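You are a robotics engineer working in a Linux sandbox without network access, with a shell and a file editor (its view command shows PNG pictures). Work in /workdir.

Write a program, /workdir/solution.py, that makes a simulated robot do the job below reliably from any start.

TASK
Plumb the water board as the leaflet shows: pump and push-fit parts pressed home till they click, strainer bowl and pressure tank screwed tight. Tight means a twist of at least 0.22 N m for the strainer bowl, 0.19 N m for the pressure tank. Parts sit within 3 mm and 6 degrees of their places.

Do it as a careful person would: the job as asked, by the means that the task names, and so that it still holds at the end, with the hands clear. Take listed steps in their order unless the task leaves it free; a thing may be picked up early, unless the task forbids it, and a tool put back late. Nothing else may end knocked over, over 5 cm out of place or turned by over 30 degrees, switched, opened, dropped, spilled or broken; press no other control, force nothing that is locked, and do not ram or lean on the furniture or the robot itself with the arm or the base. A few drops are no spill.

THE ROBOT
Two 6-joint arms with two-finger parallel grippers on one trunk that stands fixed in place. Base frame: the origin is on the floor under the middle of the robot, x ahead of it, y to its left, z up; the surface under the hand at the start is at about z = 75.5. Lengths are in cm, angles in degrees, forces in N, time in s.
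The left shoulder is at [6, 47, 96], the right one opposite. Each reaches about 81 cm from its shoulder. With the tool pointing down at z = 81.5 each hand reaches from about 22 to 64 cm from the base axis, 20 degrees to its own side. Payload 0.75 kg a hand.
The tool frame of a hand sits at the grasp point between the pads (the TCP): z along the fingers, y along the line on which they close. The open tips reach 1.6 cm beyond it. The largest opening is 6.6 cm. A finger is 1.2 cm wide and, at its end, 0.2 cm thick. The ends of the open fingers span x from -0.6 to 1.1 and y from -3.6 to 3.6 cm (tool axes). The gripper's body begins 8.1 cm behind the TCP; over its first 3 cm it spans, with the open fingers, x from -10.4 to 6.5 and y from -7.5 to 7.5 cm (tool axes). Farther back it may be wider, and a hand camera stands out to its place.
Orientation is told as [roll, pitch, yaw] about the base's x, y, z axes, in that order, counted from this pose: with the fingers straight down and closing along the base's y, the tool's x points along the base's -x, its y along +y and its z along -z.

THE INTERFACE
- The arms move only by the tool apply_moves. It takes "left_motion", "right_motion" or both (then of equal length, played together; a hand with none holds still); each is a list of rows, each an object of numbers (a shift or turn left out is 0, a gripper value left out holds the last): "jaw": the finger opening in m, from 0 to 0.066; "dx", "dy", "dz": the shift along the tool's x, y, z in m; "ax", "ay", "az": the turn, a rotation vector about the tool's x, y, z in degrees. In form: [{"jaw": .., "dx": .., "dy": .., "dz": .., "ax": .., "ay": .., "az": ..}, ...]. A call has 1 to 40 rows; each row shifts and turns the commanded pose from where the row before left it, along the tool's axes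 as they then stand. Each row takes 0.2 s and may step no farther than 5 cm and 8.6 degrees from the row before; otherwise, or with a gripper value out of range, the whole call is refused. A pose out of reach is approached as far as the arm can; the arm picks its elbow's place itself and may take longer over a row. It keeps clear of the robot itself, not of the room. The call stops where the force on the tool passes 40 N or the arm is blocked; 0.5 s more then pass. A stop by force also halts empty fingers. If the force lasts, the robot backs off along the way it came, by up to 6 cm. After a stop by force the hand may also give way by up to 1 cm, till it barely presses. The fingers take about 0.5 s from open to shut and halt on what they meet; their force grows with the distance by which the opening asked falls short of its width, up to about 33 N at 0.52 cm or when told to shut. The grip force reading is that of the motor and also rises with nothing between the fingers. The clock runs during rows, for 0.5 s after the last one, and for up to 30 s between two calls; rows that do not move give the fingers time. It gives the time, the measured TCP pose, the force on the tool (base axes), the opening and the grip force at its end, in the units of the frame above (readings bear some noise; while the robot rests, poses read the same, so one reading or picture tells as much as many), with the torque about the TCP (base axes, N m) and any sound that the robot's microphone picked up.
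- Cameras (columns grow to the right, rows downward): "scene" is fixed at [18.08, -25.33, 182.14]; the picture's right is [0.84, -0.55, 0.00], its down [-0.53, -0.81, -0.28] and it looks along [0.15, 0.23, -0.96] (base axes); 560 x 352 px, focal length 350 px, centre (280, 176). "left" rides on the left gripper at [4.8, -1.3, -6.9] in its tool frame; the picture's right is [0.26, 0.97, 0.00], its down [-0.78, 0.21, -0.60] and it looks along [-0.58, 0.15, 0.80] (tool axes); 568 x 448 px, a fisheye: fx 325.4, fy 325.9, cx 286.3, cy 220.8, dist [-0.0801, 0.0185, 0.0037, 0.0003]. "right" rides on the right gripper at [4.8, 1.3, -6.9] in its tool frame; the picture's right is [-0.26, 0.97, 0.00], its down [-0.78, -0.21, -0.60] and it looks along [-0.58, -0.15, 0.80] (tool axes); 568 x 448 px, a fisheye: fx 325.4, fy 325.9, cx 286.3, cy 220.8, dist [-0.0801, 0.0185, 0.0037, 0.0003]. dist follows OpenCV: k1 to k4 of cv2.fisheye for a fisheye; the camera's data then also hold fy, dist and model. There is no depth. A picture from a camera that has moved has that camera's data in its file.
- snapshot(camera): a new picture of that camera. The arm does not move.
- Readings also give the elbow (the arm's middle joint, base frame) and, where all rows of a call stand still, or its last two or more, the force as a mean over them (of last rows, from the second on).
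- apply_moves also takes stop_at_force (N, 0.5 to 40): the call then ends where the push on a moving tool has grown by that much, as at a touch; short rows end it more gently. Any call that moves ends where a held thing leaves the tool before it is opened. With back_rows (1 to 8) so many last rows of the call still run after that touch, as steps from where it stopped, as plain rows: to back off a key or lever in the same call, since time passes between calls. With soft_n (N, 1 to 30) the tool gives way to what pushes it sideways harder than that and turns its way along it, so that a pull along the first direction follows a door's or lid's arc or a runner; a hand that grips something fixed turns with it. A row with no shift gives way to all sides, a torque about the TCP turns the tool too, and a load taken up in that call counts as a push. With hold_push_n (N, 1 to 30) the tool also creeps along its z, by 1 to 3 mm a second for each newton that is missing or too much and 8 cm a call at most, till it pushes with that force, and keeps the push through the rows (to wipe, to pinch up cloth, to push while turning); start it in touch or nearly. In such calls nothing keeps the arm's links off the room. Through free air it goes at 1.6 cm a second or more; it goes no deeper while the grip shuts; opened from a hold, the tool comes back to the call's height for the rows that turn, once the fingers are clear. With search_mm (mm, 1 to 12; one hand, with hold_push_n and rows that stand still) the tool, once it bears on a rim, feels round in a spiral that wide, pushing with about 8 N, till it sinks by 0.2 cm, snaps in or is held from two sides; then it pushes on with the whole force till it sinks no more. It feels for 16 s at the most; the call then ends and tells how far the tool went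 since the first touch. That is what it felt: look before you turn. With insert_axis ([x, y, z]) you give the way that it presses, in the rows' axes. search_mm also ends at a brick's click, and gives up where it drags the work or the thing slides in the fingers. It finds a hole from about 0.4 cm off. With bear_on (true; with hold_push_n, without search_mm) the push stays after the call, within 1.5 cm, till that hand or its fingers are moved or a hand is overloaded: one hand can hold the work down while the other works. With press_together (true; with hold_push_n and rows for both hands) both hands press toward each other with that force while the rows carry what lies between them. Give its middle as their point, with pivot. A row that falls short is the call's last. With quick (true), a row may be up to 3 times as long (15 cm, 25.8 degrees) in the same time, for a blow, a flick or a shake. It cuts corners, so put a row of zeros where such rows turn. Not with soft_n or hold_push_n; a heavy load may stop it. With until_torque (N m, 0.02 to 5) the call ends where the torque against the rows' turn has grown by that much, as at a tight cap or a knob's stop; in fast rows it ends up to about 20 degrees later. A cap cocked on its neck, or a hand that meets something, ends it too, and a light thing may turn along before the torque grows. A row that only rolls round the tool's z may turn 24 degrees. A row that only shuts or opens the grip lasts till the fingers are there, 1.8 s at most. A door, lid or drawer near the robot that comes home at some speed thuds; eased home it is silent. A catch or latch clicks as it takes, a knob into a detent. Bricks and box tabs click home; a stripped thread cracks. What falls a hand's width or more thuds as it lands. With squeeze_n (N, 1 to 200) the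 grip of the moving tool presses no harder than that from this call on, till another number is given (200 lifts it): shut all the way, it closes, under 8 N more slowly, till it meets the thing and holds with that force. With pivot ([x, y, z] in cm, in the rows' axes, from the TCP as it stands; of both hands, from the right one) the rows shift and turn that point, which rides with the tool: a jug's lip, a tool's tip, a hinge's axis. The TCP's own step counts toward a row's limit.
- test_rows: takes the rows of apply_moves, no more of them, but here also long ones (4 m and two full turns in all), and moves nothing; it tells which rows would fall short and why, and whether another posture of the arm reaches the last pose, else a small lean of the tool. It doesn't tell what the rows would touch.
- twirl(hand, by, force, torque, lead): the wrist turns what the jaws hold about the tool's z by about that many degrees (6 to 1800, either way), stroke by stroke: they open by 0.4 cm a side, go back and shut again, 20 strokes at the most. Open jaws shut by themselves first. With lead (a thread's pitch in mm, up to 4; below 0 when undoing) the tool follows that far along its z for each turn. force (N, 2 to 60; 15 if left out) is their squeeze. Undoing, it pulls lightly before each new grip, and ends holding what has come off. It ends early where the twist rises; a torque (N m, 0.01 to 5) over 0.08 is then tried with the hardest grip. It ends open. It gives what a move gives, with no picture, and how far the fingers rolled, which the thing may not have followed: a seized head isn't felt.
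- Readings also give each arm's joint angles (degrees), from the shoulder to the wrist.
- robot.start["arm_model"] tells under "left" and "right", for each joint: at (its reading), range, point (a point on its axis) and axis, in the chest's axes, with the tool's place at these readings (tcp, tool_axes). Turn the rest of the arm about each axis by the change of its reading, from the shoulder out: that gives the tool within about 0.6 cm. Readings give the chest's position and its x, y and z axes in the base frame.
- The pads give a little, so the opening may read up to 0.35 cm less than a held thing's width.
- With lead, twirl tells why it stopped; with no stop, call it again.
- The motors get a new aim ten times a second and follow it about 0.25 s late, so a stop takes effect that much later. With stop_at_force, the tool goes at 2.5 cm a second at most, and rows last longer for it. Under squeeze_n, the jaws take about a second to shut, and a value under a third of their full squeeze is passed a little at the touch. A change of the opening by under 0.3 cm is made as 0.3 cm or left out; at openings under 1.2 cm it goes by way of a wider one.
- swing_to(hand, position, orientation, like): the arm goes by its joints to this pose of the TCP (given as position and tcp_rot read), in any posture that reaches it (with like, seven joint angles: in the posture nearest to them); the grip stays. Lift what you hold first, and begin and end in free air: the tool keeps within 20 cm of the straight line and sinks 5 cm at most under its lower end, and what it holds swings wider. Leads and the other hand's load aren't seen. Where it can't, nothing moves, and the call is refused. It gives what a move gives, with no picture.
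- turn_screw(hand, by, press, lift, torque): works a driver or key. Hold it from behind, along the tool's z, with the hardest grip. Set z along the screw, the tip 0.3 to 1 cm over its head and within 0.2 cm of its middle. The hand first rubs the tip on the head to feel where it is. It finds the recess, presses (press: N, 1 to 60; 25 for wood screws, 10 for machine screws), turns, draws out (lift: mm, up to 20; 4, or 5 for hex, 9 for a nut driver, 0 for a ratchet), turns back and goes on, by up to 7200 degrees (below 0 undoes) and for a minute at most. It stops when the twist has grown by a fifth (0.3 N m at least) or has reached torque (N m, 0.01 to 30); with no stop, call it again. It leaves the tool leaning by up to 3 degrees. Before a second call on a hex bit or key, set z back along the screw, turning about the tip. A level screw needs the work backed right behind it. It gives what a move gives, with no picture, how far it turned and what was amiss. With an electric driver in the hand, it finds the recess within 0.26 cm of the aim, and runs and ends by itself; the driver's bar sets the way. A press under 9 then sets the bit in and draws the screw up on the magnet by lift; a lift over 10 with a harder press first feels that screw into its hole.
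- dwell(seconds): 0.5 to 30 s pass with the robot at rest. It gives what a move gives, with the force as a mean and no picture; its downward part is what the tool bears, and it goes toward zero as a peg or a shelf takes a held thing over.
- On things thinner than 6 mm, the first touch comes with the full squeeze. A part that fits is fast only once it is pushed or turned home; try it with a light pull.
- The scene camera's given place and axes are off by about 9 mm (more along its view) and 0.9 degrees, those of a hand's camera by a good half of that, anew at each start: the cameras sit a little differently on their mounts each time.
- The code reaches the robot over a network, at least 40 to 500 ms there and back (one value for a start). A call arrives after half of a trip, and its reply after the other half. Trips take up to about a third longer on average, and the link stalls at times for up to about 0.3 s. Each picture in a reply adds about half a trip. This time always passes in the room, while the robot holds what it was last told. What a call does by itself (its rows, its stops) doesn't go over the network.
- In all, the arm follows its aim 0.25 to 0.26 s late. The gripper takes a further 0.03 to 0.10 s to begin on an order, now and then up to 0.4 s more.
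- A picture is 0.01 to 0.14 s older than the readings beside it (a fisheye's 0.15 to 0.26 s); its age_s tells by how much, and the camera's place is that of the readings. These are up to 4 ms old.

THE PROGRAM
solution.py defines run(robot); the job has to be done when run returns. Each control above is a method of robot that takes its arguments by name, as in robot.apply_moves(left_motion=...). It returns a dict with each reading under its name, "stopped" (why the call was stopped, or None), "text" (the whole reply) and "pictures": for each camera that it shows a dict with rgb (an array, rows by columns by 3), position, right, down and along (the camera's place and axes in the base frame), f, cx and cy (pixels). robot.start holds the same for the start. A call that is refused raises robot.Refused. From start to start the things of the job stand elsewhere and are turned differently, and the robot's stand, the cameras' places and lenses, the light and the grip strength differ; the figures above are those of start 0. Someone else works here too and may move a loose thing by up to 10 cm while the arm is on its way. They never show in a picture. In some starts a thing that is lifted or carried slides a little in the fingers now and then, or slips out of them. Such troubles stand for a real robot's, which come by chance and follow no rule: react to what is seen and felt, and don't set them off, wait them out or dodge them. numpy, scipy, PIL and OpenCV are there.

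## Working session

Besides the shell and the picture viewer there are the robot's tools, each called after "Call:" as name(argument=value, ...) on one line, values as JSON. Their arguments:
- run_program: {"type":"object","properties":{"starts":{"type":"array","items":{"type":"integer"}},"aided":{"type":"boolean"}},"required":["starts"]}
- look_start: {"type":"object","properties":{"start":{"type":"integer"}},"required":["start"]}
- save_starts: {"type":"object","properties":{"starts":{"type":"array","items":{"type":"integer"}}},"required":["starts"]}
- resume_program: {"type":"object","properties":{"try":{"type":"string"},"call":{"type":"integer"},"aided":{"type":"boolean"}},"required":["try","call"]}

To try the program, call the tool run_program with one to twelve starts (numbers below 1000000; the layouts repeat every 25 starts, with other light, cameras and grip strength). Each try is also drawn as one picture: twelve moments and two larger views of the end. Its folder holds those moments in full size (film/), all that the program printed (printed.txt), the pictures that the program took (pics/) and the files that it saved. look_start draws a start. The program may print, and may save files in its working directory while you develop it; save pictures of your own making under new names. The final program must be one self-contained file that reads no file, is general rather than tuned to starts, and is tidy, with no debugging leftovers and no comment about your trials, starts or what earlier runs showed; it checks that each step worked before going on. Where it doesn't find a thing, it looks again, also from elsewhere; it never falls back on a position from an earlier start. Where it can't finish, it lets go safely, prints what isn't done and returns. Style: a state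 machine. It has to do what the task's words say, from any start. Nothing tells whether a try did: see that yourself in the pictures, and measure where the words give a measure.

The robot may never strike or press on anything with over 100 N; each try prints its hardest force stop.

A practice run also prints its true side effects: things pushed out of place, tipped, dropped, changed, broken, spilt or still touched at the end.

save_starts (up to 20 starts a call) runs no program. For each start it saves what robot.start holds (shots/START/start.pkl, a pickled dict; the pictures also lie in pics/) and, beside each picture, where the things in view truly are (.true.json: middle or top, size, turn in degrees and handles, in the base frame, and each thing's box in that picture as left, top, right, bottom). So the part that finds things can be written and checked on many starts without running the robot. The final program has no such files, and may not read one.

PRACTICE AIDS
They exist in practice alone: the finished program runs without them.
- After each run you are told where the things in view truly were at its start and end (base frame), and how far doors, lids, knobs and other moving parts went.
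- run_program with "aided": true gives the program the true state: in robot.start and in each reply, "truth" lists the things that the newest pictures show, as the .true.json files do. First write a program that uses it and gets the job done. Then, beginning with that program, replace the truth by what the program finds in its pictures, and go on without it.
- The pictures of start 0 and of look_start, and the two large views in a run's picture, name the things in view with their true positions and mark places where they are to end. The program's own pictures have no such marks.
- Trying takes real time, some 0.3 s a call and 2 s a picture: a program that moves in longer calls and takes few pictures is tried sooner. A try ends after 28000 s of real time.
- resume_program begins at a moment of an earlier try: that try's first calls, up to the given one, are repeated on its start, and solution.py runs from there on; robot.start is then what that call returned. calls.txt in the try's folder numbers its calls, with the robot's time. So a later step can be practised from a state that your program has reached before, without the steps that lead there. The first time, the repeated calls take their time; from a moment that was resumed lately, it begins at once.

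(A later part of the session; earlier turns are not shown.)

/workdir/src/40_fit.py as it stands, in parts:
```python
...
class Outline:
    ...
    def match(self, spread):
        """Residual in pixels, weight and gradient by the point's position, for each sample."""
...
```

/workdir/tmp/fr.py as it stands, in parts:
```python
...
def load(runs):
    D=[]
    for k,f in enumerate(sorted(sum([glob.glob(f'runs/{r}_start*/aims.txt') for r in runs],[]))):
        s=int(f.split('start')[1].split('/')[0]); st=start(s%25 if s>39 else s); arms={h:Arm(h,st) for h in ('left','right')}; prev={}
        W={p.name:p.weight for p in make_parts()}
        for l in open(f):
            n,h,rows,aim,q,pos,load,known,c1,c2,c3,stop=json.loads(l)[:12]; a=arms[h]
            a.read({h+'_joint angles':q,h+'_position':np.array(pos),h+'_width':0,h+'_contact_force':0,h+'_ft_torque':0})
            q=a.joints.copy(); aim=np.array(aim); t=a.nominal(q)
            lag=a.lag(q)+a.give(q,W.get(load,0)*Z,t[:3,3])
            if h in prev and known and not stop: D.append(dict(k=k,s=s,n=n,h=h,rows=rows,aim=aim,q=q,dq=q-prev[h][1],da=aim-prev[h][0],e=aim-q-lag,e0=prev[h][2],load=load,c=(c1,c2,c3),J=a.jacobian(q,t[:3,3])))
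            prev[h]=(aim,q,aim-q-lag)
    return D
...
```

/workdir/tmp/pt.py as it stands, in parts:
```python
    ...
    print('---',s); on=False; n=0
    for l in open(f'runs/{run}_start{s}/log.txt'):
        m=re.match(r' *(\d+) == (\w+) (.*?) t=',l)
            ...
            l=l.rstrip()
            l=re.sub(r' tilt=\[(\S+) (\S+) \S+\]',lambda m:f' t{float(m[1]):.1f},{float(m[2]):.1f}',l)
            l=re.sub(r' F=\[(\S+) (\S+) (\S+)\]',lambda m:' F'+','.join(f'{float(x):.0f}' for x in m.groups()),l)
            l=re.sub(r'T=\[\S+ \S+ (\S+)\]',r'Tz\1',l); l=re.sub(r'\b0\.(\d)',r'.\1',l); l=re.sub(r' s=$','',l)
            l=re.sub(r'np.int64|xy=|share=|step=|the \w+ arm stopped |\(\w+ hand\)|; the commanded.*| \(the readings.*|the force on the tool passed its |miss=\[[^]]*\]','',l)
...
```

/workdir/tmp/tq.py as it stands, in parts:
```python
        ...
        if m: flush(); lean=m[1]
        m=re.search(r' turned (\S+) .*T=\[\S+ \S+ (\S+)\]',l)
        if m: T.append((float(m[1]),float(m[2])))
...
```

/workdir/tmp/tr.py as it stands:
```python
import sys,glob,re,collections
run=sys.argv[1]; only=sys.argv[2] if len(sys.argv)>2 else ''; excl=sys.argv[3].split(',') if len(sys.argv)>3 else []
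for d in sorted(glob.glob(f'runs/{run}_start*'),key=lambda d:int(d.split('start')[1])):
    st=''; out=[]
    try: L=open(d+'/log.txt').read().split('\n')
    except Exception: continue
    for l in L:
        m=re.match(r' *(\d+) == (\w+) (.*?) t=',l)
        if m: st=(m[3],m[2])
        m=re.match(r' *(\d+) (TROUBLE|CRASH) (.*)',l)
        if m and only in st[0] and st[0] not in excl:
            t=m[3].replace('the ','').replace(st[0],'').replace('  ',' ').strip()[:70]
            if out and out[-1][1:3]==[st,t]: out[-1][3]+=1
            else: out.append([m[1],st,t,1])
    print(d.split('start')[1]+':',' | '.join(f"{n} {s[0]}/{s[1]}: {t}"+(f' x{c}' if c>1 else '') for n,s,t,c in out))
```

Call:
run_program(starts=[0,1,2,3,4,5,6,7,8,9,11,24], aided=true)

```text
start 0: the program ran to its end; ended at 1471 s after 825 calls; force stops 18, the hardest at 52 N; side effects: none; picture: runs/040_start0/film.png
truly, at the start (base frame, cm): sealing ring middle [38.0, 33.0, 77.2], turned -90.0 degrees; strainer screen middle [46.2, 22.2, 76.0], turned -139.0 degrees; water pump middle [32.1, -33.2, 77.2], turned -70.0 degrees; strainer bowl middle [31.0, 36.5, 78.6], turned -90.0 degrees; long link pipe middle [49.1, -37.1, 77.0], turned -83.0 degrees; short link pipe middle [57.7, -31.5, 77.0], turned -83.0 degrees; pressure tank middle [64.8, -24.3, 76.8], turned -35.0 degrees; pressure gauge middle [39.3, 47.3, 76.4], turned -74.0 degrees; blanking stop middle [53.1, 48.1, 74.9], turned 56.0 degrees; riser pipe middle [46.0, 27.3, 77.5], turned -90.0 degrees; riser pipe middle [46.0, 37.7, 77.5], turned -90.0 degrees; riser pipe middle [46.0, 32.5, 77.5], turned -90.0 degrees; blue-handled stop valve middle [53.3, 32.5, 79.0], turned -90.0 degrees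; red-handled stop valve middle [53.3, 27.3, 79.0], turned -90.0 degrees; green-handled stop valve middle [53.3, 37.7, 79.0], turned -90.0 degrees; parts board middle [42.5, 32.5, 75.9], turned -90.0 degrees
truly, at the end (base frame, cm): sealing ring middle [36.0, 16.1, 78.0], turned -154.0 degrees; strainer screen middle [36.0, 15.9, 80.2], turned -97.0 degrees; water pump middle [38.5, -3.3, 78.7], turned -90.0 degrees; strainer bowl middle [36.0, 16.0, 80.6], turned -164.0 degrees; long link pipe middle [64.0, -29.9, 76.4], turned 143.0 degrees; short link pipe middle [46.7, 1.0, 80.5], turned -90.0 degrees; pressure tank middle [44.8, -54.1, 76.8], turned -1.0 degrees; pressure gauge middle [27.9, -6.6, 75.6], turned -148.0 degrees; blanking stop middle [50.5, -17.8, 79.6], turned 23.0 degrees; riser pipe middle [50.5, 17.0, 81.0], turned 161.0 degrees; riser pipe middle [50.5, 11.8, 81.0], turned -117.0 degrees; riser pipe middle [50.5, 6.6, 81.0], turned -8.0 degrees; blue-handled stop valve middle [49.8, 17.0, 85.2], turned -89.0 degrees; red-handled stop valve middle [49.8, 11.8, 85.2], turned -89.0 degrees; green-handled stop valve middle [49.8, 6.6, 85.2], turned -91.0 degrees; parts board middle [42.4, 32.5, 75.9], turned -90.0 degrees

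start 1: the program ran to its end; ended at 2053 s after 1196 calls; force stops 18, the hardest at 57 N; side effects: water green pipe on the floor; picture: runs/040_start1/film.png
truly, at the start (base frame, cm): sealing ring middle [45.2, 32.1, 77.2], turned -92.0 degrees; strainer screen middle [61.6, 47.6, 76.0], turned -117.0 degrees; water pump middle [40.6, -39.6, 77.2], turned -79.0 degrees; strainer bowl middle [38.3, 35.8, 78.6], turned -92.0 degrees; long link pipe middle [59.6, -35.8, 77.0], turned -78.0 degrees; short link pipe middle [60.8, -22.6, 76.6], turned 81.0 degrees; pressure tank middle [36.9, -25.3, 76.8], turned 93.0 degrees; pressure gauge middle [76.3, 28.2, 76.4], turned -20.0 degrees; blanking stop middle [71.5, 40.7, 74.9], turned 19.0 degrees; riser pipe middle [53.4, 36.6, 77.5], turned -92.0 degrees; riser pipe middle [53.2, 31.4, 77.5], turned -92.0 degrees; blue-handled stop valve middle [60.5, 31.2, 79.0], turned -92.0 degrees; red-handled stop valve middle [60.4, 26.0, 79.0], turned -92.0 degrees; green-handled stop valve middle [60.7, 36.4, 79.0], turned -92.0 degrees; parts board middle [49.7, 31.5, 75.9], turned -92.0 degrees
truly, at the end (base frame, cm): sealing ring middle [46.0, 16.1, 78.0], turned -136.0 degrees; strainer screen middle [46.0, 16.0, 80.2], turned -162.0 degrees; water pump middle [48.5, -3.3, 78.7], turned -90.0 degrees; strainer bowl middle [46.0, 16.0, 80.6], turned -158.0 degrees; long link pipe middle [37.5, 6.1, 76.6], turned -90.0 degrees; short link pipe middle [56.7, 1.0, 80.5], turned 90.0 degrees; pressure tank middle [60.5, -11.5, 85.3], turned -100.0 degrees; pressure gauge middle [76.5, 27.8, 75.6], turned -2.0 degrees; blanking stop middle [42.6, -2.9, 77.2], turned -77.0 degrees;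 riser pipe middle [60.5, 17.0, 81.0], turned -94.0 degrees; riser pipe middle [53.2, 36.7, 77.5], turned -86.0 degrees; blue-handled stop valve middle [59.8, 17.0, 85.2], turned -90.0 degrees; red-handled stop valve middle [49.8, 10.0, 77.2], turned -99.0 degrees; green-handled stop valve middle [45.7, 50.7, 76.8], turned -157.0 degrees; parts board middle [49.5, 31.6, 75.9], turned -91.0 degrees; parts board middle [65.5, -34.5, 75.1], turned -78.0 degrees

start 2: the program ran to its end; ended at 1521 s after 884 calls; force stops 6, the hardest at 45 N; side effects: none; picture: runs/040_start2/film.png
truly, at the start (base frame, cm): sealing ring middle [49.8, 26.8, 77.2], turned -88.0 degrees; strainer screen middle [35.5, 21.0, 76.0], turned -95.0 degrees; water pump middle [40.6, -38.9, 77.2], turned 177.0 degrees; strainer bowl middle [42.7, 30.1, 78.6], turned -88.0 degrees; long link pipe middle [56.9, -35.2, 77.0], turned -88.0 degrees; short link pipe middle [70.7, -12.4, 75.0], turned 162.0 degrees; pressure tank middle [67.0, -38.9, 81.9], turned -88.0 degrees; pressure gauge middle [51.1, 40.4, 76.4], turned -55.0 degrees; blanking stop middle [35.8, 7.3, 74.9], turned -165.0 degrees; riser pipe middle [58.0, 21.4, 77.5], turned -88.0 degrees; riser pipe middle [57.6, 31.8, 77.5], turned -88.0 degrees; riser pipe middle [57.8, 26.6, 77.5], turned -88.0 degrees; blue-handled stop valve middle [65.1, 26.8, 79.0], turned -88.0 degrees; red-handled stop valve middle [65.3, 21.6, 79.0], turned -88.0 degrees; green-handled stop valve middle [65.0, 32.0, 79.0], turned -88.0 degrees; parts board middle [54.3, 26.5, 75.9], turned -88.0 degrees
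truly, at the end (base frame, cm): sealing ring middle [46.0, 11.0, 78.0], turned -178.0 degrees; strainer screen middle [46.0, 11.0, 80.2], turned -147.0 degrees; water pump middle [48.5, -8.3, 78.7], turned -90.0 degrees; strainer bowl middle [46.0, 11.0, 80.6], turned -158.0 degrees; long link pipe middle [44.0, 0.5, 80.5], turned -90.0 degrees; short link pipe middle [56.7, -4.0, 80.5], turned -90.0 degrees; pressure tank middle [60.5, -16.5, 85.3], turned -25.0 degrees; pressure gauge middle [60.5, -9.2, 80.3], turned -125.0 degrees; riser pipe middle [60.5, 12.0, 81.0], turned -63.0 degrees; riser pipe middle [60.5, 6.8, 81.0], turned -46.0 degrees; riser pipe middle [60.5, 1.6, 81.0], turned -50.0 degrees; blue-handled stop valve middle [59.8, 12.0, 85.2], turned -90.0 degrees; red-handled stop valve middle [59.8, 6.8, 85.2], turned -89.0 degrees; green-handled stop valve middle [59.8, 1.6, 85.2], turned -89.0 degrees; parts board middle [54.3, 26.5, 75.9], turned -88.0 degrees; parts board middle [62.8, -35.0, 75.1], turned -88.0 degrees

start 3: the program ran to its end; ended at 1313 s after 765 calls; force stops 1, the hardest at 40 N; side effects: none; picture: runs/040_start3/film.png
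truly, at the start (base frame, cm): sealing ring middle [43.0, 18.0, 77.2], turned -90.0 degrees; strainer screen middle [66.3, 6.9, 76.0], turned 105.0 degrees; water pump middle [35.4, -49.7, 77.2], turned -98.0 degrees; strainer bowl middle [36.0, 21.5, 78.6], turned -90.0 degrees; long link pipe middle [32.2, -33.4, 75.0], turned -97.0 degrees; short link pipe middle [57.7, -43.0, 77.0], turned -90.0 degrees; pressure tank middle [62.5, -36.8, 77.3], turned -49.0 degrees; pressure gauge middle [31.1, -4.1, 76.4], turned -75.0 degrees; blanking stop middle [50.0, 28.6, 74.9], turned 7.0 degrees; riser pipe middle [51.0, 12.3, 77.5], turned -90.0 degrees; riser pipe middle [51.0, 22.7, 77.5], turned -90.0 degrees; riser pipe middle [51.0, 17.5, 77.5], turned -90.0 degrees; blue-handled stop valve middle [58.3, 17.5, 79.0], turned -90.0 degrees; red-handled stop valve middle [58.3, 12.3, 79.0], turned -90.0 degrees; green-handled stop valve middle [58.3, 22.7, 79.0], turned -90.0 degrees; parts board middle [47.5, 17.5, 75.9], turned -90.0 degrees
truly, at the end (base frame, cm): sealing ring middle [41.0, 1.0, 78.0], turned -119.0 degrees; strainer screen middle [41.0, 1.1, 80.2], turned 149.0 degrees; water pump middle [43.5, -18.3, 78.7], turned -90.0 degrees; strainer bowl middle [41.0, 1.0, 80.6], turned -138.0 degrees; long link pipe middle [39.0, -9.5, 80.5], turned -90.0 degrees; short link pipe middle [51.8, -14.0, 80.5], turned -90.0 degrees; pressure tank middle [55.5, -26.5, 85.3], turned -159.0 degrees; pressure gauge middle [55.5, -19.2, 80.3], turned -135.0 degrees; blanking stop middle [55.5, -32.8, 79.6], turned 84.0 degrees; riser pipe middle [55.5, 2.0, 81.0], turned -137.0 degrees; riser pipe middle [55.5, -3.2, 81.0], turned -174.0 degrees; riser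 pipe middle [55.5, -8.4, 81.0], turned -161.0 degrees; blue-handled stop valve middle [54.8, 2.0, 85.2], turned -88.0 degrees; red-handled stop valve middle [54.8, -3.2, 85.2], turned -92.0 degrees; green-handled stop valve middle [54.8, -8.4, 85.2], turned -92.0 degrees; parts board middle [54.5, -47.5, 75.1], turned -90.0 degrees

start 4: the program ran to its end; ended at 2052 s after 1060 calls; force stops 5, the hardest at 40 N; side effects: none; picture: runs/040_start4/film.png
truly, at the start (base frame, cm): sealing ring middle [42.4, 32.2, 77.2], turned -89.0 degrees; strainer screen middle [64.5, 4.2, 76.0], turned -15.0 degrees; water pump middle [37.1, -30.5, 77.2], turned -87.0 degrees; strainer bowl middle [35.3, 35.6, 78.6], turned -89.0 degrees; long link pipe middle [66.3, -15.8, 75.0], turned -113.0 degrees; short link pipe middle [70.7, -28.7, 75.0], turned 1.0 degrees; pressure tank middle [58.5, -36.5, 81.9], turned -90.0 degrees; pressure gauge middle [46.0, 46.4, 76.4], turned 160.0 degrees; blanking stop middle [64.0, 17.5, 74.9], turned 59.0 degrees; riser pipe middle [50.5, 26.7, 77.5], turned -89.0 degrees; riser pipe middle [50.3, 37.1, 77.5], turned -89.0 degrees; riser pipe middle [50.4, 31.9, 77.5], turned -89.0 degrees; blue-handled stop valve middle [57.7, 32.0, 79.0], turned -89.0 degrees; red-handled stop valve middle [57.8, 26.8, 79.0], turned -89.0 degrees; green-handled stop valve middle [57.7, 37.2, 79.0], turned -89.0 degrees; trim glue can middle [38.2, -92.0, 105.9], turned -79.0 degrees
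truly, at the end (base frame, cm): sealing ring middle [41.0, 16.0, 78.0], turned -140.0 degrees; strainer screen middle [41.0, 16.0, 80.2], turned 54.0 degrees; water pump middle [43.5, -3.3, 78.7], turned -90.0 degrees; strainer bowl middle [35.3, 35.6, 78.6], turned -89.0 degrees; long link pipe middle [39.0, 5.5, 80.5], turned -90.0 degrees; short link pipe middle [51.7, 1.0, 80.5], turned 90.0 degrees; pressure tank middle [47.4, -14.7, 78.3], turned -36.0 degrees; pressure gauge middle [47.1, 34.6, 78.5], turned 58.0 degrees; blanking stop middle [55.5, -17.8, 79.6], turned 9.0 degrees; riser pipe middle [55.5, 17.0, 81.0], turned -79.0 degrees; riser pipe middle [55.5, 11.8, 81.0], turned 128.0 degrees; riser pipe middle [55.5, 6.6, 81.0], turned 132.0 degrees; blue-handled stop valve middle [54.8, 17.0, 85.2], turned -91.0 degrees; red-handled stop valve middle [54.8, 11.8, 85.2], turned -88.0 degrees; green-handled stop valve middle [54.8, 6.6, 85.2], turned -91.0 degrees; parts board middle [46.9, 31.9, 75.9], turned -89.0 degrees

start 5: the program ran to its end; ended at 1931 s after 1027 calls; force stops 1, the hardest at 40 N; side effects: none; picture: runs/040_start5/film.png
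truly, at the start (base frame, cm): sealing ring middle [43.4, 18.9, 77.2], turned -93.0 degrees; strainer screen middle [64.5, 12.2, 76.0], turned -63.0 degrees; water pump middle [35.1, -50.3, 77.2], turned -85.0 degrees; strainer bowl middle [36.6, 22.8, 78.6], turned -93.0 degrees; long link pipe middle [32.1, -27.3, 75.0], turned 83.0 degrees; short link pipe middle [67.4, -47.5, 76.6], turned 174.0 degrees; pressure tank middle [70.2, -31.8, 76.8], turned -5.0 degrees; pressure gauge middle [67.8, 34.7, 76.4], turned -159.0 degrees; blanking stop middle [33.8, 4.2, 74.9], turned 124.0 degrees; riser pipe middle [51.1, 12.8, 77.5], turned -93.0 degrees; riser pipe middle [51.7, 23.2, 77.5], turned -93.0 degrees; riser pipe middle [51.4, 18.0, 77.5], turned -93.0 degrees; blue-handled stop valve middle [58.7, 17.6, 79.0], turned -93.0 degrees; red-handled stop valve middle [58.4, 12.4, 79.0], turned -93.0 degrees; green-handled stop valve middle [59.0, 22.8, 79.0], turned -93.0 degrees; parts board middle [47.9, 18.2, 75.9], turned -93.0 degrees
truly, at the end (base frame, cm): sealing ring middle [41.1, 0.9, 78.0], turned 154.0 degrees; strainer screen middle [20.6, -3.3, 5.8], turned -68.0 degrees; water pump middle [43.5, -18.3, 78.7], turned -90.0 degrees; strainer bowl middle [41.0, 1.0, 80.6], turned -142.0 degrees; long link pipe middle [39.0, -9.5, 80.5], turned 90.0 degrees; short link pipe middle [51.7, -14.0, 80.5], turned -90.0 degrees; pressure tank middle [55.5, -26.5, 85.3], turned -1.0 degrees; pressure gauge middle [55.5, -19.2, 80.3], turned 84.0 degrees; blanking stop middle [33.8, 4.2, 74.9], turned 124.0 degrees; riser pipe middle [55.5, 2.0, 81.0], turned -138.0 degrees; riser pipe middle [55.5, -3.2, 81.0], turned -173.0 degrees; riser pipe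 middle [55.5, -8.4, 81.0], turned 135.0 degrees; blue-handled stop valve middle [54.8, 2.0, 85.2], turned -89.0 degrees; red-handled stop valve middle [54.8, -3.2, 85.2], turned -91.0 degrees; green-handled stop valve middle [54.8, -8.4, 85.2], turned -92.0 degrees; parts board middle [54.1, -45.9, 75.1], turned -93.0 degrees

start 6: the program ran to its end; ended at 1504 s after 835 calls; force stops 0; side effects: water inlet on the floor; picture: runs/040_start6/film.png
truly, at the start (base frame, cm): sealing ring middle [43.5, 43.8, 77.2], turned -93.0 degrees; strainer screen middle [27.5, 59.1, 76.0], turned -27.0 degrees; water pump middle [33.4, -21.1, 77.2], turned 96.0 degrees; strainer bowl middle [36.7, 47.6, 78.6], turned -93.0 degrees; long link pipe middle [49.5, -23.7, 77.0], turned -99.0 degrees; short link pipe middle [57.3, -13.3, 76.6], turned -114.0 degrees; pressure tank middle [58.8, -29.3, 81.9], turned -99.0 degrees; pressure gauge middle [59.5, 25.1, 76.4], turned 101.0 degrees; blanking stop middle [28.9, 23.4, 74.9], turned -123.0 degrees; riser pipe middle [51.2, 37.7, 77.5], turned -93.0 degrees; riser pipe middle [51.7, 48.1, 77.5], turned -93.0 degrees; riser pipe middle [51.5, 42.9, 77.5], turned -93.0 degrees; blue-handled stop valve middle [58.8, 42.6, 79.0], turned -93.0 degrees; red-handled stop valve middle [58.6, 37.4, 79.0], turned -93.0 degrees; green-handled stop valve middle [59.1, 47.8, 79.0], turned -93.0 degrees; parts board middle [48.0, 43.1, 75.9], turned -93.0 degrees
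truly, at the end (base frame, cm): sealing ring middle [36.0, 26.0, 78.0], turned -108.0 degrees; strainer screen middle [36.1, 26.0, 80.2], turned -92.0 degrees; water pump middle [38.5, 6.7, 78.7], turned -90.0 degrees; strainer bowl middle [36.0, 26.0, 80.6], turned -172.0 degrees; short link pipe middle [46.8, 11.0, 80.5], turned -90.0 degrees; pressure tank middle [50.5, -1.5, 85.3], turned -32.0 degrees; pressure gauge middle [50.5, 5.8, 80.3], turned 77.0 degrees; blanking stop middle [28.9, 23.5, 74.9], turned 149.0 degrees; riser pipe middle [50.5, 27.0, 81.0], turned -106.0 degrees; riser pipe middle [50.5, 21.8, 81.0], turned -131.0 degrees; riser pipe middle [50.5, 16.6, 81.0], turned -136.0 degrees; blue-handled stop valve middle [49.8, 27.0, 85.2], turned -90.0 degrees; red-handled stop valve middle [49.8, 21.8, 85.2], turned -90.0 degrees; green-handled stop valve middle [49.8, 16.6, 85.2], turned -89.0 degrees; parts board middle [47.6, 43.1, 75.9], turned -93.0 degrees; trim glue can middle [44.7, -82.6, 105.9], turned -103.0 degrees

start 7: the program ran to its end; ended at 1272 s after 823 calls; force stops 0; side effects: none; picture: runs/040_start7/film.png
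truly, at the start (base frame, cm): sealing ring middle [48.5, 46.2, 77.2], turned -93.0 degrees; strainer screen middle [56.4, 32.8, 76.0], turned 60.0 degrees; water pump middle [40.3, -27.4, 77.2], turned -88.0 degrees; strainer bowl middle [41.7, 50.0, 78.6], turned -93.0 degrees; long link pipe middle [55.3, -23.4, 77.0], turned -92.0 degrees; short link pipe middle [69.1, -13.0, 76.6], turned -100.0 degrees; pressure tank middle [74.9, -20.8, 76.8], turned 147.0 degrees; pressure gauge middle [76.1, 34.3, 76.4], turned -94.0 degrees; blanking stop middle [33.3, 46.3, 74.9], turned -67.0 degrees; riser pipe middle [56.2, 40.1, 77.5], turned -93.0 degrees; riser pipe middle [56.7, 50.5, 77.5], turned -93.0 degrees; riser pipe middle [56.5, 45.3, 77.5], turned -93.0 degrees; blue-handled stop valve middle [63.8, 44.9, 79.0], turned -93.0 degrees; red-handled stop valve middle [63.5, 39.7, 79.0], turned -93.0 degrees; green-handled stop valve middle [64.1, 50.1, 79.0], turned -93.0 degrees; parts board middle [53.0, 45.4, 75.9], turned -93.0 degrees
truly, at the end (base frame, cm): sealing ring middle [46.1, 26.1, 78.0], turned -116.0 degrees; strainer screen middle [45.9, 26.0, 80.2], turned 122.0 degrees; water pump middle [48.5, 6.7, 78.7], turned -90.0 degrees; strainer bowl middle [46.0, 26.0, 80.6], turned 179.0 degrees; long link pipe middle [44.0, 15.5, 80.5], turned -90.0 degrees; short link pipe middle [56.7, 11.0, 80.5], turned 90.0 degrees; pressure tank middle [60.5, -1.5, 85.3], turned 154.0 degrees; pressure gauge middle [60.5, 5.8, 80.3], turned -152.0 degrees; blanking stop middle [60.5, -7.8, 79.6], turned -65.0 degrees; riser pipe middle [60.5, 27.0, 81.0], turned -95.0 degrees; riser pipe middle [60.5, 21.8, 81.0], turned -123.0 degrees; riser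 pipe middle [60.5, 16.6, 81.0], turned -110.0 degrees; blue-handled stop valve middle [59.8, 27.0, 85.2], turned -89.0 degrees; red-handled stop valve middle [59.8, 21.8, 85.2], turned -89.0 degrees; green-handled stop valve middle [59.8, 16.6, 85.2], turned -90.0 degrees; parts board middle [53.0, 45.4, 75.9], turned -93.0 degrees

start 8: the program ran to its end; ended at 1242 s after 753 calls; force stops 2, the hardest at 40 N; side effects: none; picture: runs/040_start8/film.png
truly, at the start (base frame, cm): sealing ring middle [39.6, 32.6, 77.2], turned -90.0 degrees; strainer screen middle [65.4, 12.4, 76.0], turned -143.0 degrees; water pump middle [35.0, -34.7, 77.2], turned 85.0 degrees; strainer bowl middle [32.6, 36.1, 78.6], turned -90.0 degrees; long link pipe middle [48.4, -31.6, 77.0], turned -84.0 degrees; short link pipe middle [57.1, -26.2, 77.0], turned -84.0 degrees; pressure tank middle [71.6, -28.8, 76.8], turned 38.0 degrees; pressure gauge middle [66.7, 25.7, 76.4], turned 122.0 degrees; blanking stop middle [50.9, 47.2, 74.9], turned 67.0 degrees; riser pipe middle [47.6, 26.9, 77.5], turned -90.0 degrees; riser pipe middle [47.6, 37.3, 77.5], turned -90.0 degrees; riser pipe middle [47.6, 32.1, 77.5], turned -90.0 degrees; blue-handled stop valve middle [54.9, 32.1, 79.0], turned -90.0 degrees; red-handled stop valve middle [54.9, 26.9, 79.0], turned -90.0 degrees; green-handled stop valve middle [54.9, 37.3, 79.0], turned -90.0 degrees; parts board middle [44.1, 32.1, 75.9], turned -90.0 degrees
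truly, at the end (base frame, cm): sealing ring middle [40.9, 16.0, 78.0], turned -147.0 degrees; strainer screen middle [41.0, 16.0, 80.2], turned -84.0 degrees; water pump middle [43.5, -3.3, 78.7], turned -90.0 degrees; strainer bowl middle [41.0, 16.0, 80.6], turned -167.0 degrees; long link pipe middle [39.0, 5.5, 80.5], turned 90.0 degrees; short link pipe middle [51.7, 1.0, 80.5], turned -90.0 degrees; pressure tank middle [55.5, -11.5, 85.3], turned 121.0 degrees; pressure gauge middle [55.5, -4.2, 80.3], turned 125.0 degrees; blanking stop middle [55.5, -17.8, 79.6], turned 48.0 degrees; riser pipe middle [55.5, 17.0, 81.0], turned -90.0 degrees; riser pipe middle [55.5, 11.8, 81.0], turned 159.0 degrees; riser pipe middle [55.5, 6.6, 81.0], turned 146.0 degrees; blue-handled stop valve middle [54.8, 17.0, 85.2], turned -89.0 degrees; red-handled stop valve middle [54.8, 11.8, 85.2], turned -89.0 degrees; green-handled stop valve middle [54.8, 6.6, 85.2], turned -92.0 degrees; parts board middle [44.0, 32.2, 75.9], turned -90.0 degrees

start 9: the program ran to its end; ended at 1933 s after 1159 calls; force stops 6, the hardest at 42 N; side effects: none; picture: runs/040_start9/film.png
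truly, at the start (base frame, cm): sealing ring middle [43.0, 33.0, 77.2], turned -90.0 degrees; strainer screen middle [30.8, 14.9, 76.0], turned 67.0 degrees; water pump middle [34.3, -36.2, 77.2], turned -79.0 degrees; strainer bowl middle [36.0, 36.5, 78.6], turned -90.0 degrees; long link pipe middle [65.8, -18.8, 75.0], turned -117.0 degrees; short link pipe middle [53.4, -22.3, 76.6], turned -103.0 degrees; pressure tank middle [74.7, -30.7, 76.8], turned -146.0 degrees; pressure gauge middle [44.7, 21.4, 76.4], turned -17.0 degrees; blanking stop middle [45.6, 44.4, 74.9], turned -124.0 degrees; riser pipe middle [51.0, 27.3, 77.5], turned -90.0 degrees; riser pipe middle [51.0, 37.7, 77.5], turned -90.0 degrees; riser pipe middle [51.0, 32.5, 77.5], turned -90.0 degrees; blue-handled stop valve middle [58.3, 32.5, 79.0], turned -90.0 degrees; red-handled stop valve middle [58.3, 27.3, 79.0], turned -90.0 degrees; green-handled stop valve middle [58.3, 37.7, 79.0], turned -90.0 degrees; parts board middle [47.5, 32.5, 75.9], turned -90.0 degrees
truly, at the end (base frame, cm): sealing ring middle [41.0, 15.9, 78.0], turned -145.0 degrees; strainer screen middle [41.0, 15.9, 80.2], turned 62.0 degrees; water pump middle [42.0, -7.7, 79.5], turned -108.0 degrees; strainer bowl middle [41.0, 16.0, 81.1], turned -79.0 degrees; long link pipe middle [35.3, -29.4, 75.0], turned -29.0 degrees; short link pipe middle [51.7, 1.0, 80.5], turned -89.0 degrees; pressure tank middle [55.5, -11.5, 85.3], turned 33.0 degrees; pressure gauge middle [55.5, -4.2, 80.3], turned 40.0 degrees; blanking stop middle [45.6, 44.4, 74.9], turned 146.0 degrees; riser pipe middle [50.9, 27.7, 77.5], turned -89.0 degrees; riser pipe middle [51.0, 38.1, 77.5], turned -91.0 degrees; riser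 pipe middle [51.0, 32.9, 77.5], turned -91.0 degrees; blue-handled stop valve middle [58.3, 32.8, 79.0], turned -91.0 degrees; red-handled stop valve middle [58.3, 27.6, 79.0], turned -91.0 degrees; green-handled stop valve middle [58.4, 38.0, 79.0], turned -91.0 degrees; parts board middle [47.5, 32.9, 75.9], turned -91.0 degrees

start 11: the program ran to its end; ended at 1471 s after 786 calls; force stops 1, the hardest at 40 N; side effects: none; picture: runs/040_start11/film.png
truly, at the start (base frame, cm): sealing ring middle [48.0, 33.0, 77.2], turned -90.0 degrees; strainer screen middle [36.2, 21.0, 76.0], turned -144.0 degrees; water pump middle [40.4, -31.1, 77.2], turned 93.0 degrees; strainer bowl middle [41.0, 36.5, 78.6], turned -90.0 degrees; long link pipe middle [66.9, -17.1, 76.6], turned -115.0 degrees; short link pipe middle [72.8, -32.8, 75.0], turned -2.0 degrees; pressure tank middle [63.5, -36.5, 81.9], turned -90.0 degrees; pressure gauge middle [36.6, 13.5, 76.4], turned 156.0 degrees; blanking stop middle [70.6, 46.9, 74.9], turned 140.0 degrees; riser pipe middle [56.0, 27.3, 77.5], turned -90.0 degrees; riser pipe middle [56.0, 37.7, 77.5], turned -90.0 degrees; riser pipe middle [56.0, 32.5, 77.5], turned -90.0 degrees; blue-handled stop valve middle [63.3, 32.5, 79.0], turned -90.0 degrees; red-handled stop valve middle [63.3, 27.3, 79.0], turned -90.0 degrees; green-handled stop valve middle [63.3, 37.7, 79.0], turned -90.0 degrees; parts board middle [52.5, 32.5, 75.9], turned -90.0 degrees
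truly, at the end (base frame, cm): sealing ring middle [46.0, 16.0, 78.0], turned -147.0 degrees; strainer screen middle [46.0, 16.1, 80.2], turned -96.0 degrees; water pump middle [48.5, -3.3, 78.7], turned -90.0 degrees; strainer bowl middle [46.0, 16.0, 80.6], turned -157.0 degrees; long link pipe middle [44.0, 5.5, 80.5], turned -90.0 degrees; short link pipe middle [37.5, -26.8, 75.0], turned -150.0 degrees; pressure tank middle [60.5, -11.5, 85.3], turned 19.0 degrees; pressure gauge middle [60.5, -4.2, 80.3], turned 118.0 degrees; blanking stop middle [60.5, -17.8, 79.6], turned 133.0 degrees; riser pipe middle [60.5, 17.0, 81.0], turned -98.0 degrees; riser pipe middle [60.5, 11.8, 81.0], turned -54.0 degrees; riser pipe middle [60.5, 6.6, 81.0], turned -27.0 degrees; blue-handled stop valve middle [59.8, 17.0, 85.2], turned -89.0 degrees; red-handled stop valve middle [59.8, 11.8, 85.2], turned -89.0 degrees; green-handled stop valve middle [59.8, 6.6, 85.2], turned -89.0 degrees; parts board middle [52.4, 32.5, 75.9], turned -90.0 degrees

start 24: the program ran to its end; ended at 1495 s after 879 calls; force stops 2, the hardest at 40 N; side effects: none; picture: runs/040_start24/film.png
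truly, at the start (base frame, cm): sealing ring middle [43.8, 16.6, 77.2], turned -88.0 degrees; strainer screen middle [54.1, 32.7, 76.0], turned -68.0 degrees; water pump middle [34.9, -51.4, 77.2], turned -77.0 degrees; strainer bowl middle [36.7, 19.8, 78.6], turned -88.0 degrees; long link pipe middle [29.2, -26.4, 75.0], turned -81.0 degrees; short link pipe middle [68.4, -43.3, 76.6], turned 14.0 degrees; pressure tank middle [67.7, -23.4, 76.8], turned 36.0 degrees; pressure gauge middle [62.9, -7.4, 76.1], turned 27.0 degrees; blanking stop middle [40.5, 33.2, 74.9], turned -69.0 degrees; riser pipe middle [52.0, 11.2, 77.5], turned -88.0 degrees; riser pipe middle [51.6, 21.6, 77.5], turned -88.0 degrees; riser pipe middle [51.8, 16.4, 77.5], turned -88.0 degrees; blue-handled stop valve middle [59.1, 16.7, 79.0], turned -88.0 degrees; red-handled stop valve middle [59.3, 11.5, 79.0], turned -88.0 degrees; green-handled stop valve middle [58.9, 21.9, 79.0], turned -88.0 degrees; parts board middle [48.3, 16.3, 75.9], turned -88.0 degrees
truly, at the end (base frame, cm): sealing ring middle [41.0, 1.0, 78.0], turned -117.0 degrees; strainer screen middle [41.0, 1.0, 80.2], turned -104.0 degrees; water pump middle [43.5, -18.3, 78.7], turned -90.0 degrees; strainer bowl middle [41.0, 1.0, 80.6], turned -132.0 degrees; long link pipe middle [39.0, -9.5, 80.5], turned -90.0 degrees; short link pipe middle [51.7, -14.0, 80.5], turned 91.0 degrees; pressure tank middle [55.5, -26.5, 85.3], turned 38.0 degrees; pressure gauge middle [38.5, -29.2, 77.1], turned -158.0 degrees; blanking stop middle [55.5, -32.8, 79.6], turned 52.0 degrees; riser pipe middle [55.5, 2.0, 81.0], turned -82.0 degrees; riser pipe middle [55.5, -3.2, 81.0], turned -46.0 degrees; riser pipe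 middle [55.5, -8.4, 81.0], turned -53.0 degrees; blue-handled stop valve middle [54.8, 2.0, 85.2], turned -89.0 degrees; red-handled stop valve middle [54.8, -3.2, 85.2], turned -93.0 degrees; green-handled stop valve middle [54.8, -8.4, 85.2], turned -93.0 degrees; parts board middle [54.5, -47.5, 75.1], turned -90.0 degrees
```

```bash
cd /workdir; python3 tmp/tr.py 040 | cut -c1-1100; grep -H SKIP runs/040_*/log.txt | sed 's/runs.040_start//; s/.log.txt//' | cut -c1-50 | tr '\n' ';'
```

```text
0: 44 pump/pick: is not in its place | 73 pump/dip: no clear route for left arm x2 | 306 long link/dip: no clear route for left arm x5 | 400 tank/align: no clear route for right arm x4 | 508 gauge/press: did not click x5
1: 156 bowl/pick: is not in its place | 223 bowl/screw: left arm fell short x2 | 331 long link/dip: no clear route for left arm x5 | 476 tank/screw: right arm fell short | 483 tank/regrip: something is in way of right arm | 491 tank/locate: right arm stopped in row 11 (right hand): force on tool passed its lim | 532 tank/pick: has not been seen x2 | 576 stop/pick: is not in its place | 647 stop/press: did not click x4 | 737 gauge/pick: something is in way of left arm x3 | 787 gauge/pick: is not in its place | 804 gauge/pick: something is in way of left arm | 848 green riser/dip: something is in way of left arm | 858 green riser/dip: a straight move is out of reach | 859 green riser/lift: a straight move is out of reach x3 | 869 red riser/pick: something is in way of left arm x5 | 945 blue riser/pick: left arm stopped in row 4 (left hand): force on tool passed its limit  | 1024 green valve/press: did not click | 1029 green valve/look_again: right arm stopped in row 4 (right hand): force on tool passed its limi | 1033 green valve/look_again: right arm stopped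 in row 5 (right hand): for
2: 212 bowl/screw: left arm fell short | 219 bowl/regrip: something is in way of left arm | 234 bowl/pick: is not in its place x3 | 367 short link/press: right arm stopped in row 8 (right hand): force on tool passed its limi | 382 short link/pick: is not in its place x3 | 425 long link/dip: no clear route for left arm
3: 380 tank/screw: right arm stopped in row 3 (right hand): force on tool passed its limi | 432 stop/pick: is not in its place
4: 90 pump/dip: right arm stopped in row 13 (right hand): force on tool passed its lim | 183 bowl/pick: is not in its place x5 | 415 tank/start_thread: right arm stopped in row 25 (right hand): force on tool passed its lim | 422 tank/regrip: something is in way of right arm | 430 tank/locate: right arm stopped in row 11 (right hand): force on tool passed its lim | 473 tank/pick: is not in its place | 525 tank/pick: has not been seen | 580 gauge/pick: is not in its place | 605 gauge/align: right arm stopped in row 9 (left hand): force on tool passed its limit | 636 gauge/dip: a straight move is out of reach | 645 gauge/dip: something is in way of left arm x2 | 659 green riser/pick: is not in its place | 667 green riser/locate: no clear route for left arm | 715 green riser/pick: fingers met something at x2 | 974 red valve/dip: something is in way of left arm x2
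5: 130 screen/pick: fingers met something at | 180 screen/release: does not lie in its seat | 233 screen/pick: has not been seen x3 | 369 bowl/screw: left arm fell short | 372 bowl/regrip: left arm stopped in row 3 (left hand): force on tool passed its limit  | 387 bowl/pick: is not in its place x3 | 645 stop/pick: right arm fell short x5
6: 306 long link/dip: no clear route for left arm x5 | 471 stop/pick: is not in its place x2 | 519 stop/hand_over: is not in its place x3 | 582 green riser/pick: is not in its place x4
7: 597 gauge/dip: a straight move is out of reach
8: 63 pump/dip: no clear route for left arm | 385 tank/screw: something is in way of right arm
9: 60 pump/dip: no clear route for left arm x3 | 86 pump/align: right arm stopped in row 2 (right hand): force on tool passed its limi | 98 pump/dip: no clear route for left arm | 120 ring/align: right arm stopped in row 5 (right hand): force on tool passed its limi | 165 screen/dip: something is in way of left arm | 228 bowl/screw: something is in way of left arm | 235 bowl/regrip: something is in way of left arm | 289 bowl/pick: is not in its place x2 | 311 bowl/pick: no grip on is in reach | 376 long link/hand_over: something is in way of left arm x5 | 549 stop/pick: something is in way of left arm x5 | 630 gauge/pick: something is in way of left arm x2 | 706 green riser/pick: something is in way of left arm x5 | 784 red riser/pick: something is in way of left arm x5 | 860 blue riser/pick: something is in way of left arm x5 | 936 green valve/pick: something is in way of left arm x5 | 1012 red valve/pick: something is in way of left arm x5 | 1088 blue valve/pick: something is in way of left arm x5
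11: 252 short link/hand_over: no clear route for left arm x4 | 379 tank/start_thread: right arm stopped in row 9 (right hand): force on tool passed its limi
24: 380 tank/start_thread: right arm stopped in row 8 (right hand): force on tool passed its limi | 487 gauge/pick: is not in its place x2 | 580 gauge/lift: right arm stopped in row 18 (right hand): force on tool passed its lim | 609 gauge/dip: right arm stopped in row 7 (right hand): held thing left tool; command
0: 352 SKIP long link [([34.0, 5.5, 82.8], 1, 90.0;0: 406 SKIP tank [([44.8, -54.5, 81.3], 91, -43.0);0: 594 SKIP gauge [([50.4, -4.2, 80.7], 3, 17.0)] ;1: 374 SKIP long link [([44.1, 5.4, 83.1], 1, -90.;1: 572 SKIP tank [([60.5, -11.5, 85.3], 0, -100.0);1: 716 SKIP stop [([60.5, -17.8, 79.6], 0, -57.0),;1: 804 SKIP gauge [([76.5, 27.8, 75.6], 60, -2.0)];1: 861 SKIP green riser [([53.1, 36.7, 77.5], 0, -;1: 937 SKIP red riser [([52.9, 26.3, 77.5], 0, -92;1:1046 SKIP green valve [([60.5, 31.3, 79.0], 0, -;1:1144 SKIP red valve [([60.4, 31.4, 79.0], 0, -97;11: 264 SKIP short link [([66.9, -17.1, 76.6], 0, ;2: 298 SKIP bowl [([46.0, 11.0, 80.6], 0, -158.0)];2: 406 SKIP short link [([56.9, -35.2, 77.0], 0, -;24: 643 SKIP gauge [([38.5, -29.2, 77.1], 60, -158;4: 235 SKIP bowl [([35.3, 35.6, 78.6], 0, -89.0)] ;4: 525 SKIP tank [([55.5, -11.5, 85.8], 0, -71.0)];4: 654 SKIP gauge [([55.7, -4.4, 84.4], 1, -158.0);5: 313 SKIP screen [([20.6, -3.3, 5.8], 90, -68.0);5: 413 SKIP bowl [([41.0, 1.0, 80.6], 0, -142.0)] ;5: 703 SKIP stop [([33.8, 4.2, 74.9], 90, 124.0), ;6: 355 SKIP long link [([34.5, 15.3, 83.1], 1, -90;6: 531 SKIP stop [([28.9, 23.5, 74.9], 90, 149.0),;9:  98 SKIP pump [([43.5, -3.2, 80.3], 0, -90.0)] ;9: 311 SKIP bowl [([41.0, 16.0, 81.1], 0, -79.0)] ;9: 424 SKIP long link [([34.3, 0.2, 101.9], 24, -1;9: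 621 SKIP stop [([45.6, 44.4, 74.9], 90, 146.0),;9: 776 SKIP green riser [([50.9, 27.7, 77.5], 0, -;9: 852 SKIP red riser [([50.9, 27.7, 77.5], 0, -89;9: 928 SKIP blue riser [([50.9, 27.7, 77.5], 0, -8;9:1004 SKIP green valve [([58.3, 32.8, 79.0], 0, -;9:1080 SKIP red valve [([58.3, 32.8, 79.0], 0, -91;9:1156 SKIP blue valve [([58.3, 32.8, 79.0], 0, -9;
```

```bash
cd /workdir; cat > tmp/w.py <<'E'
import sys,re,json
# w.py RUN start from to [regex-to-drop]: merged log + moves
run,s,a,b=sys.argv[1],sys.argv[2],int(sys.argv[3]),int(sys.argv[4]); drop=sys.argv[5] if len(sys.argv)>5 else 'anchor|creep|sink'; mv=len(sys.argv)>6
d=f'runs/{run}_start{s}'; out=[]
if mv:
  for l in open(d+'/aims.txt'):
    r=json.loads(l)
    if a<=r[0]<=b: q=r[4][:2]+r[4][3:]; out.append((r[0],0,f"{r[0]} >{r[1][0]} {r[2]} {r[9]}/{r[10]} q{','.join(f'{x:.0f}' for x in q)} a-q {','.join(f'{x-y:.1f}' for x,y in zip(r[3],q))}"+('' if r[7] else ' ?')+(' STOP' if r[-1] else '')))
for l in open(d+'/log.txt'):
    m=re.match(r' *(\d+) (.*)',l)
    if m and a<=int(m[1])<=b and not re.match(drop,m[2]):
        l=l.strip()
        l=re.sub(r'handle=Handle\(middle=(\([^)]*\)).*?diameter=([\d.]{1,4}).*?use=(\d).*?rise=([\d.]{1,3})?[^ ]*',r'h\1 d\2 u\3 r\4',l.replace('np.float64(',''))
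        l=re.sub(r' tilt=\[(\S+) (\S+) \S+\]',lambda m:f' t{float(m[1]):.1f},{float(m[2]):.1f}',l)
        l=re.sub(r' F=\[(\S+) (\S+) (\S+)\]',lambda m:' F'+','.join(f'{float(x):.0f}' for x in m.groups()),l)
        l=re.sub(r'T=\[\S+ \S+ (\S+)\]',r'Tz\1',l); l=re.sub(r' s=$','',l)
        l=re.sub(r'(strain|trim|step|q)=\[([^]]*)\]',lambda m:m[1][:3]+'='+','.join(f'{float(x):.1f}' for x in m[2].split()),l)
        l=re.sub(r'\b0\.(\d)',r'.\1',l); l=re.sub(r' t=\S+ cpu.*|xy=|share=|the |; commanded.*| \(the readings.*','',l)
        out.append((int(m[1]),1,l[:150]))
for o in sorted(out,key=lambda o:o[:2]): print(o[2])
E
python3 tmp/w.py 040 9 218 240 anchor 1; python3 tmp/w.py 040 9 370 378 anchor 1; grep -n "swing_to" runs/040_start9/calls.txt | head -20 | cut -c1-150
```

```text
218 >l 1 nudge/settle q39,34,86,4,65,130 a-q 0.5,-4.4,0.8,-1.0,-0.8,0.6
218 over 1 h=.63 [-.13 -.01] t0.2,1.1 F12,-10,-1 Tz0.00 w=4.57
218 touch h=.63 [-.13 -.01] t0.2,1.1 F12,-10,-1 Tz0.00 w=4.57
218 == enter bowl
219 >l 5 enter/step q39,33,87,3,63,130 a-q 0.2,-1.8,0.8,-0.5,-0.9,0.4
219 dipped h=.58 [-.03 -.02] t0.1,-.0 F7,-6,19 Tz0.09 w=4.54
219 == start_thread bowl
220 >r 22 go/park q10,-26,115,0,70,0 a-q -0.0,-1.2,0.1,-0.0,0.1,-0.2
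220 swing -290 30
221 >l 31 swing_to/stroke q40,34,85,2,64,11 a-q 0.3,-0.7,0.8,-0.4,-0.8,0.3
221 turned 120 h=.48 [-.01 .04] t0.2,.2 F-6,4,21 Tz0.02 w=4.54
222 >l 7 start_thread/step q40,34,85,2,64,11 a-q 0.2,-4.2,-0.2,-0.5,-0.5,0.4
222 pulled h=.45 [-.07 .01] t0.0,.3 F-1,-1,-5 Tz0.07 w=4.54
222 == screw bowl
223 >l 24 swing_to/stroke q40,33,88,2,62,-159 a-q -0.1,-0.8,0.9,-0.2,-0.7,0.2
223 turned 290 h=.37 [.04 -.05] t0.1,-.3 F3,-5,24 Tz-.01 w=4.54
224 >l 3 wind_back/screw q40,33,88,2,62,-159 a-q 0.2,-2.2,0.3,-0.5,-0.5,0.3
225 >l 2 wind_back/screw q40,34,88,2,62,-160 a-q 0.3,-2.7,0.3,-0.3,-0.5,0.8
226 >l 40 swing_to/wind_back q39,34,88,3,62,152 a-q 0.5,-4.6,0.4,-0.3,-0.5,8.8
227 >l 2 swing_to/wind_back q39,34,88,3,62,160 a-q 0.5,-4.6,0.3,-0.3,-0.5,0.6
227 settle miss=[.22 -.38 1.17] tilt=1.29 str=.2,-2.4,-.0,.2,.0,.3 tri=.3,-.9,.5,-.5,-.4,.3
228 >l 1 nudge/settle q39,34,88,3,62,160 a-q 0.5,-4.5,-0.2,-0.3,-0.2,0.6
228 TROUBLE something is in way of left arm
228 == recover bowl
229 >l 2 let_go/withdraw q39,34,88,3,63,160 a-q 0.5,-4.5,-0.1,-0.3,-0.4,0.6
230 >l 6 line/let_go q39,34,86,3,68,160 a-q 0.3,-4.8,-0.4,-0.2,-0.1,0.3
230 == regrip bowl
230 take left h(0, 0, 3.2) d4.7 u0 r0 at=[41.69 16.16 81.07] tilt=.00
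231 >l 22 go/travel q39,32,82,2,73,1 a-q 0.5,-2.6,-0.4,-0.1,-0.6,0.2
232 spot .75 n=48 ste=-.2,-.1,.3,-.0,-.0,-.1 pic=63 err=[.65 .14 -.42] tilt .2/0
233 >l 7 line/take q39,34,84,2,67,1 a-q 0.4,-2.5,0.4,0.1,-0.5,0.3
234 spot .63 n=49 ste=.2,-.3,-1.4,.4,.1,-.1 pic=64 err=[1.01 .19 -.48] tilt .4/0
234 settle miss=[.57 -.39 1.20] tilt=2.51 str=.3,-1.3,.6,.1,-.5,.2 tri=.0,.0,.0,.0,.0,.0
235 >l 4 nudge/settle q39,34,84,2,67,1 a-q 0.2,-4.0,0.1,-0.1,-0.6,0.3
235 TROUBLE something is in way of left arm
235 == recover bowl
236 >l 2 let_go/withdraw q39,34,84,2,67,1 a-q 0.2,-4.0,0.1,-0.1,-0.6,0.3
237 >l 6 line/let_go q39,34,82,2,72,1 a-q 0.2,-4.9,-0.1,-0.2,-0.4,0.3
237 == locate bowl
238 >l 3 go/travel q37,10,110,4,50,-3 a-q 0.1,-4.3,0.6,-0.1,-0.7,0.2
240 >l 13 go/travel q26,35,70,17,84,-105 a-q -0.1,-2.6,-0.2,0.8,-0.2,-0.6
370 >r 16 go/travel q43,14,96,53,56,66 a-q 0.2,-2.2,-0.1,0.3,0.1,0.4
371 spot .67 n=90 ste=.2,-.2,.2,-.0,.0,.0 pic=83 err=[.70 .25 .06] tilt 23.6/24
371 take left h(0, 0, 4.05) d1.16 u0 r0 at=[34.97 .51 102.79] tilt=23.60
372 >l 17 go/travel q59,12,76,-3,68,-80 a-q 1.4,-2.6,-0.4,-1.8,-0.5,1.3
373 spot .77 n=96 ste=-.7,.2,.1,-.0,-.1,.0 pic=84 err=[.75 .13 .13] tilt 23.6/24
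374 >l 8 line/take q59,15,76,-2,63,-80 a-q 1.2,-3.0,0.9,-2.0,-0.8,1.7
375 spot .74 n=98 ste=-.1,.2,-.2,-.1,.0,-.0 pic=85 err=[.65 .15 .14] tilt 23.4/24
375 settle miss=[-.49 -.08 1.71] tilt=2.62 str=1.2,-1.4,.6,-1.8,-.4,1.6 tri=.0,.0,.0,.0,.0,.0
376 >l 5 nudge/settle q59,15,76,-1,63,-80 a-q 1.0,-4.8,0.9,-1.9,-1.0,1.1
376 TROUBLE something is in way of left arm
376 == recover long link
377 >r 2 holding/recover q44,14,97,53,56,66 a-q 0.1,-2.0,-0.4,0.2,0.0,0.4
378 >l 2 let_go/withdraw q59,15,77,-1,62,-80 a-q 1.1,-4.8,0.8,-2.0,-0.8,1.7
3:3 3.1 s swing_to
24:24 26.6 s swing_to
91:91 163.2 s swing_to
128:128 229.7 s swing_to
357:357 610.2 s swing_to
683:683 1180.6 s swing_to
```

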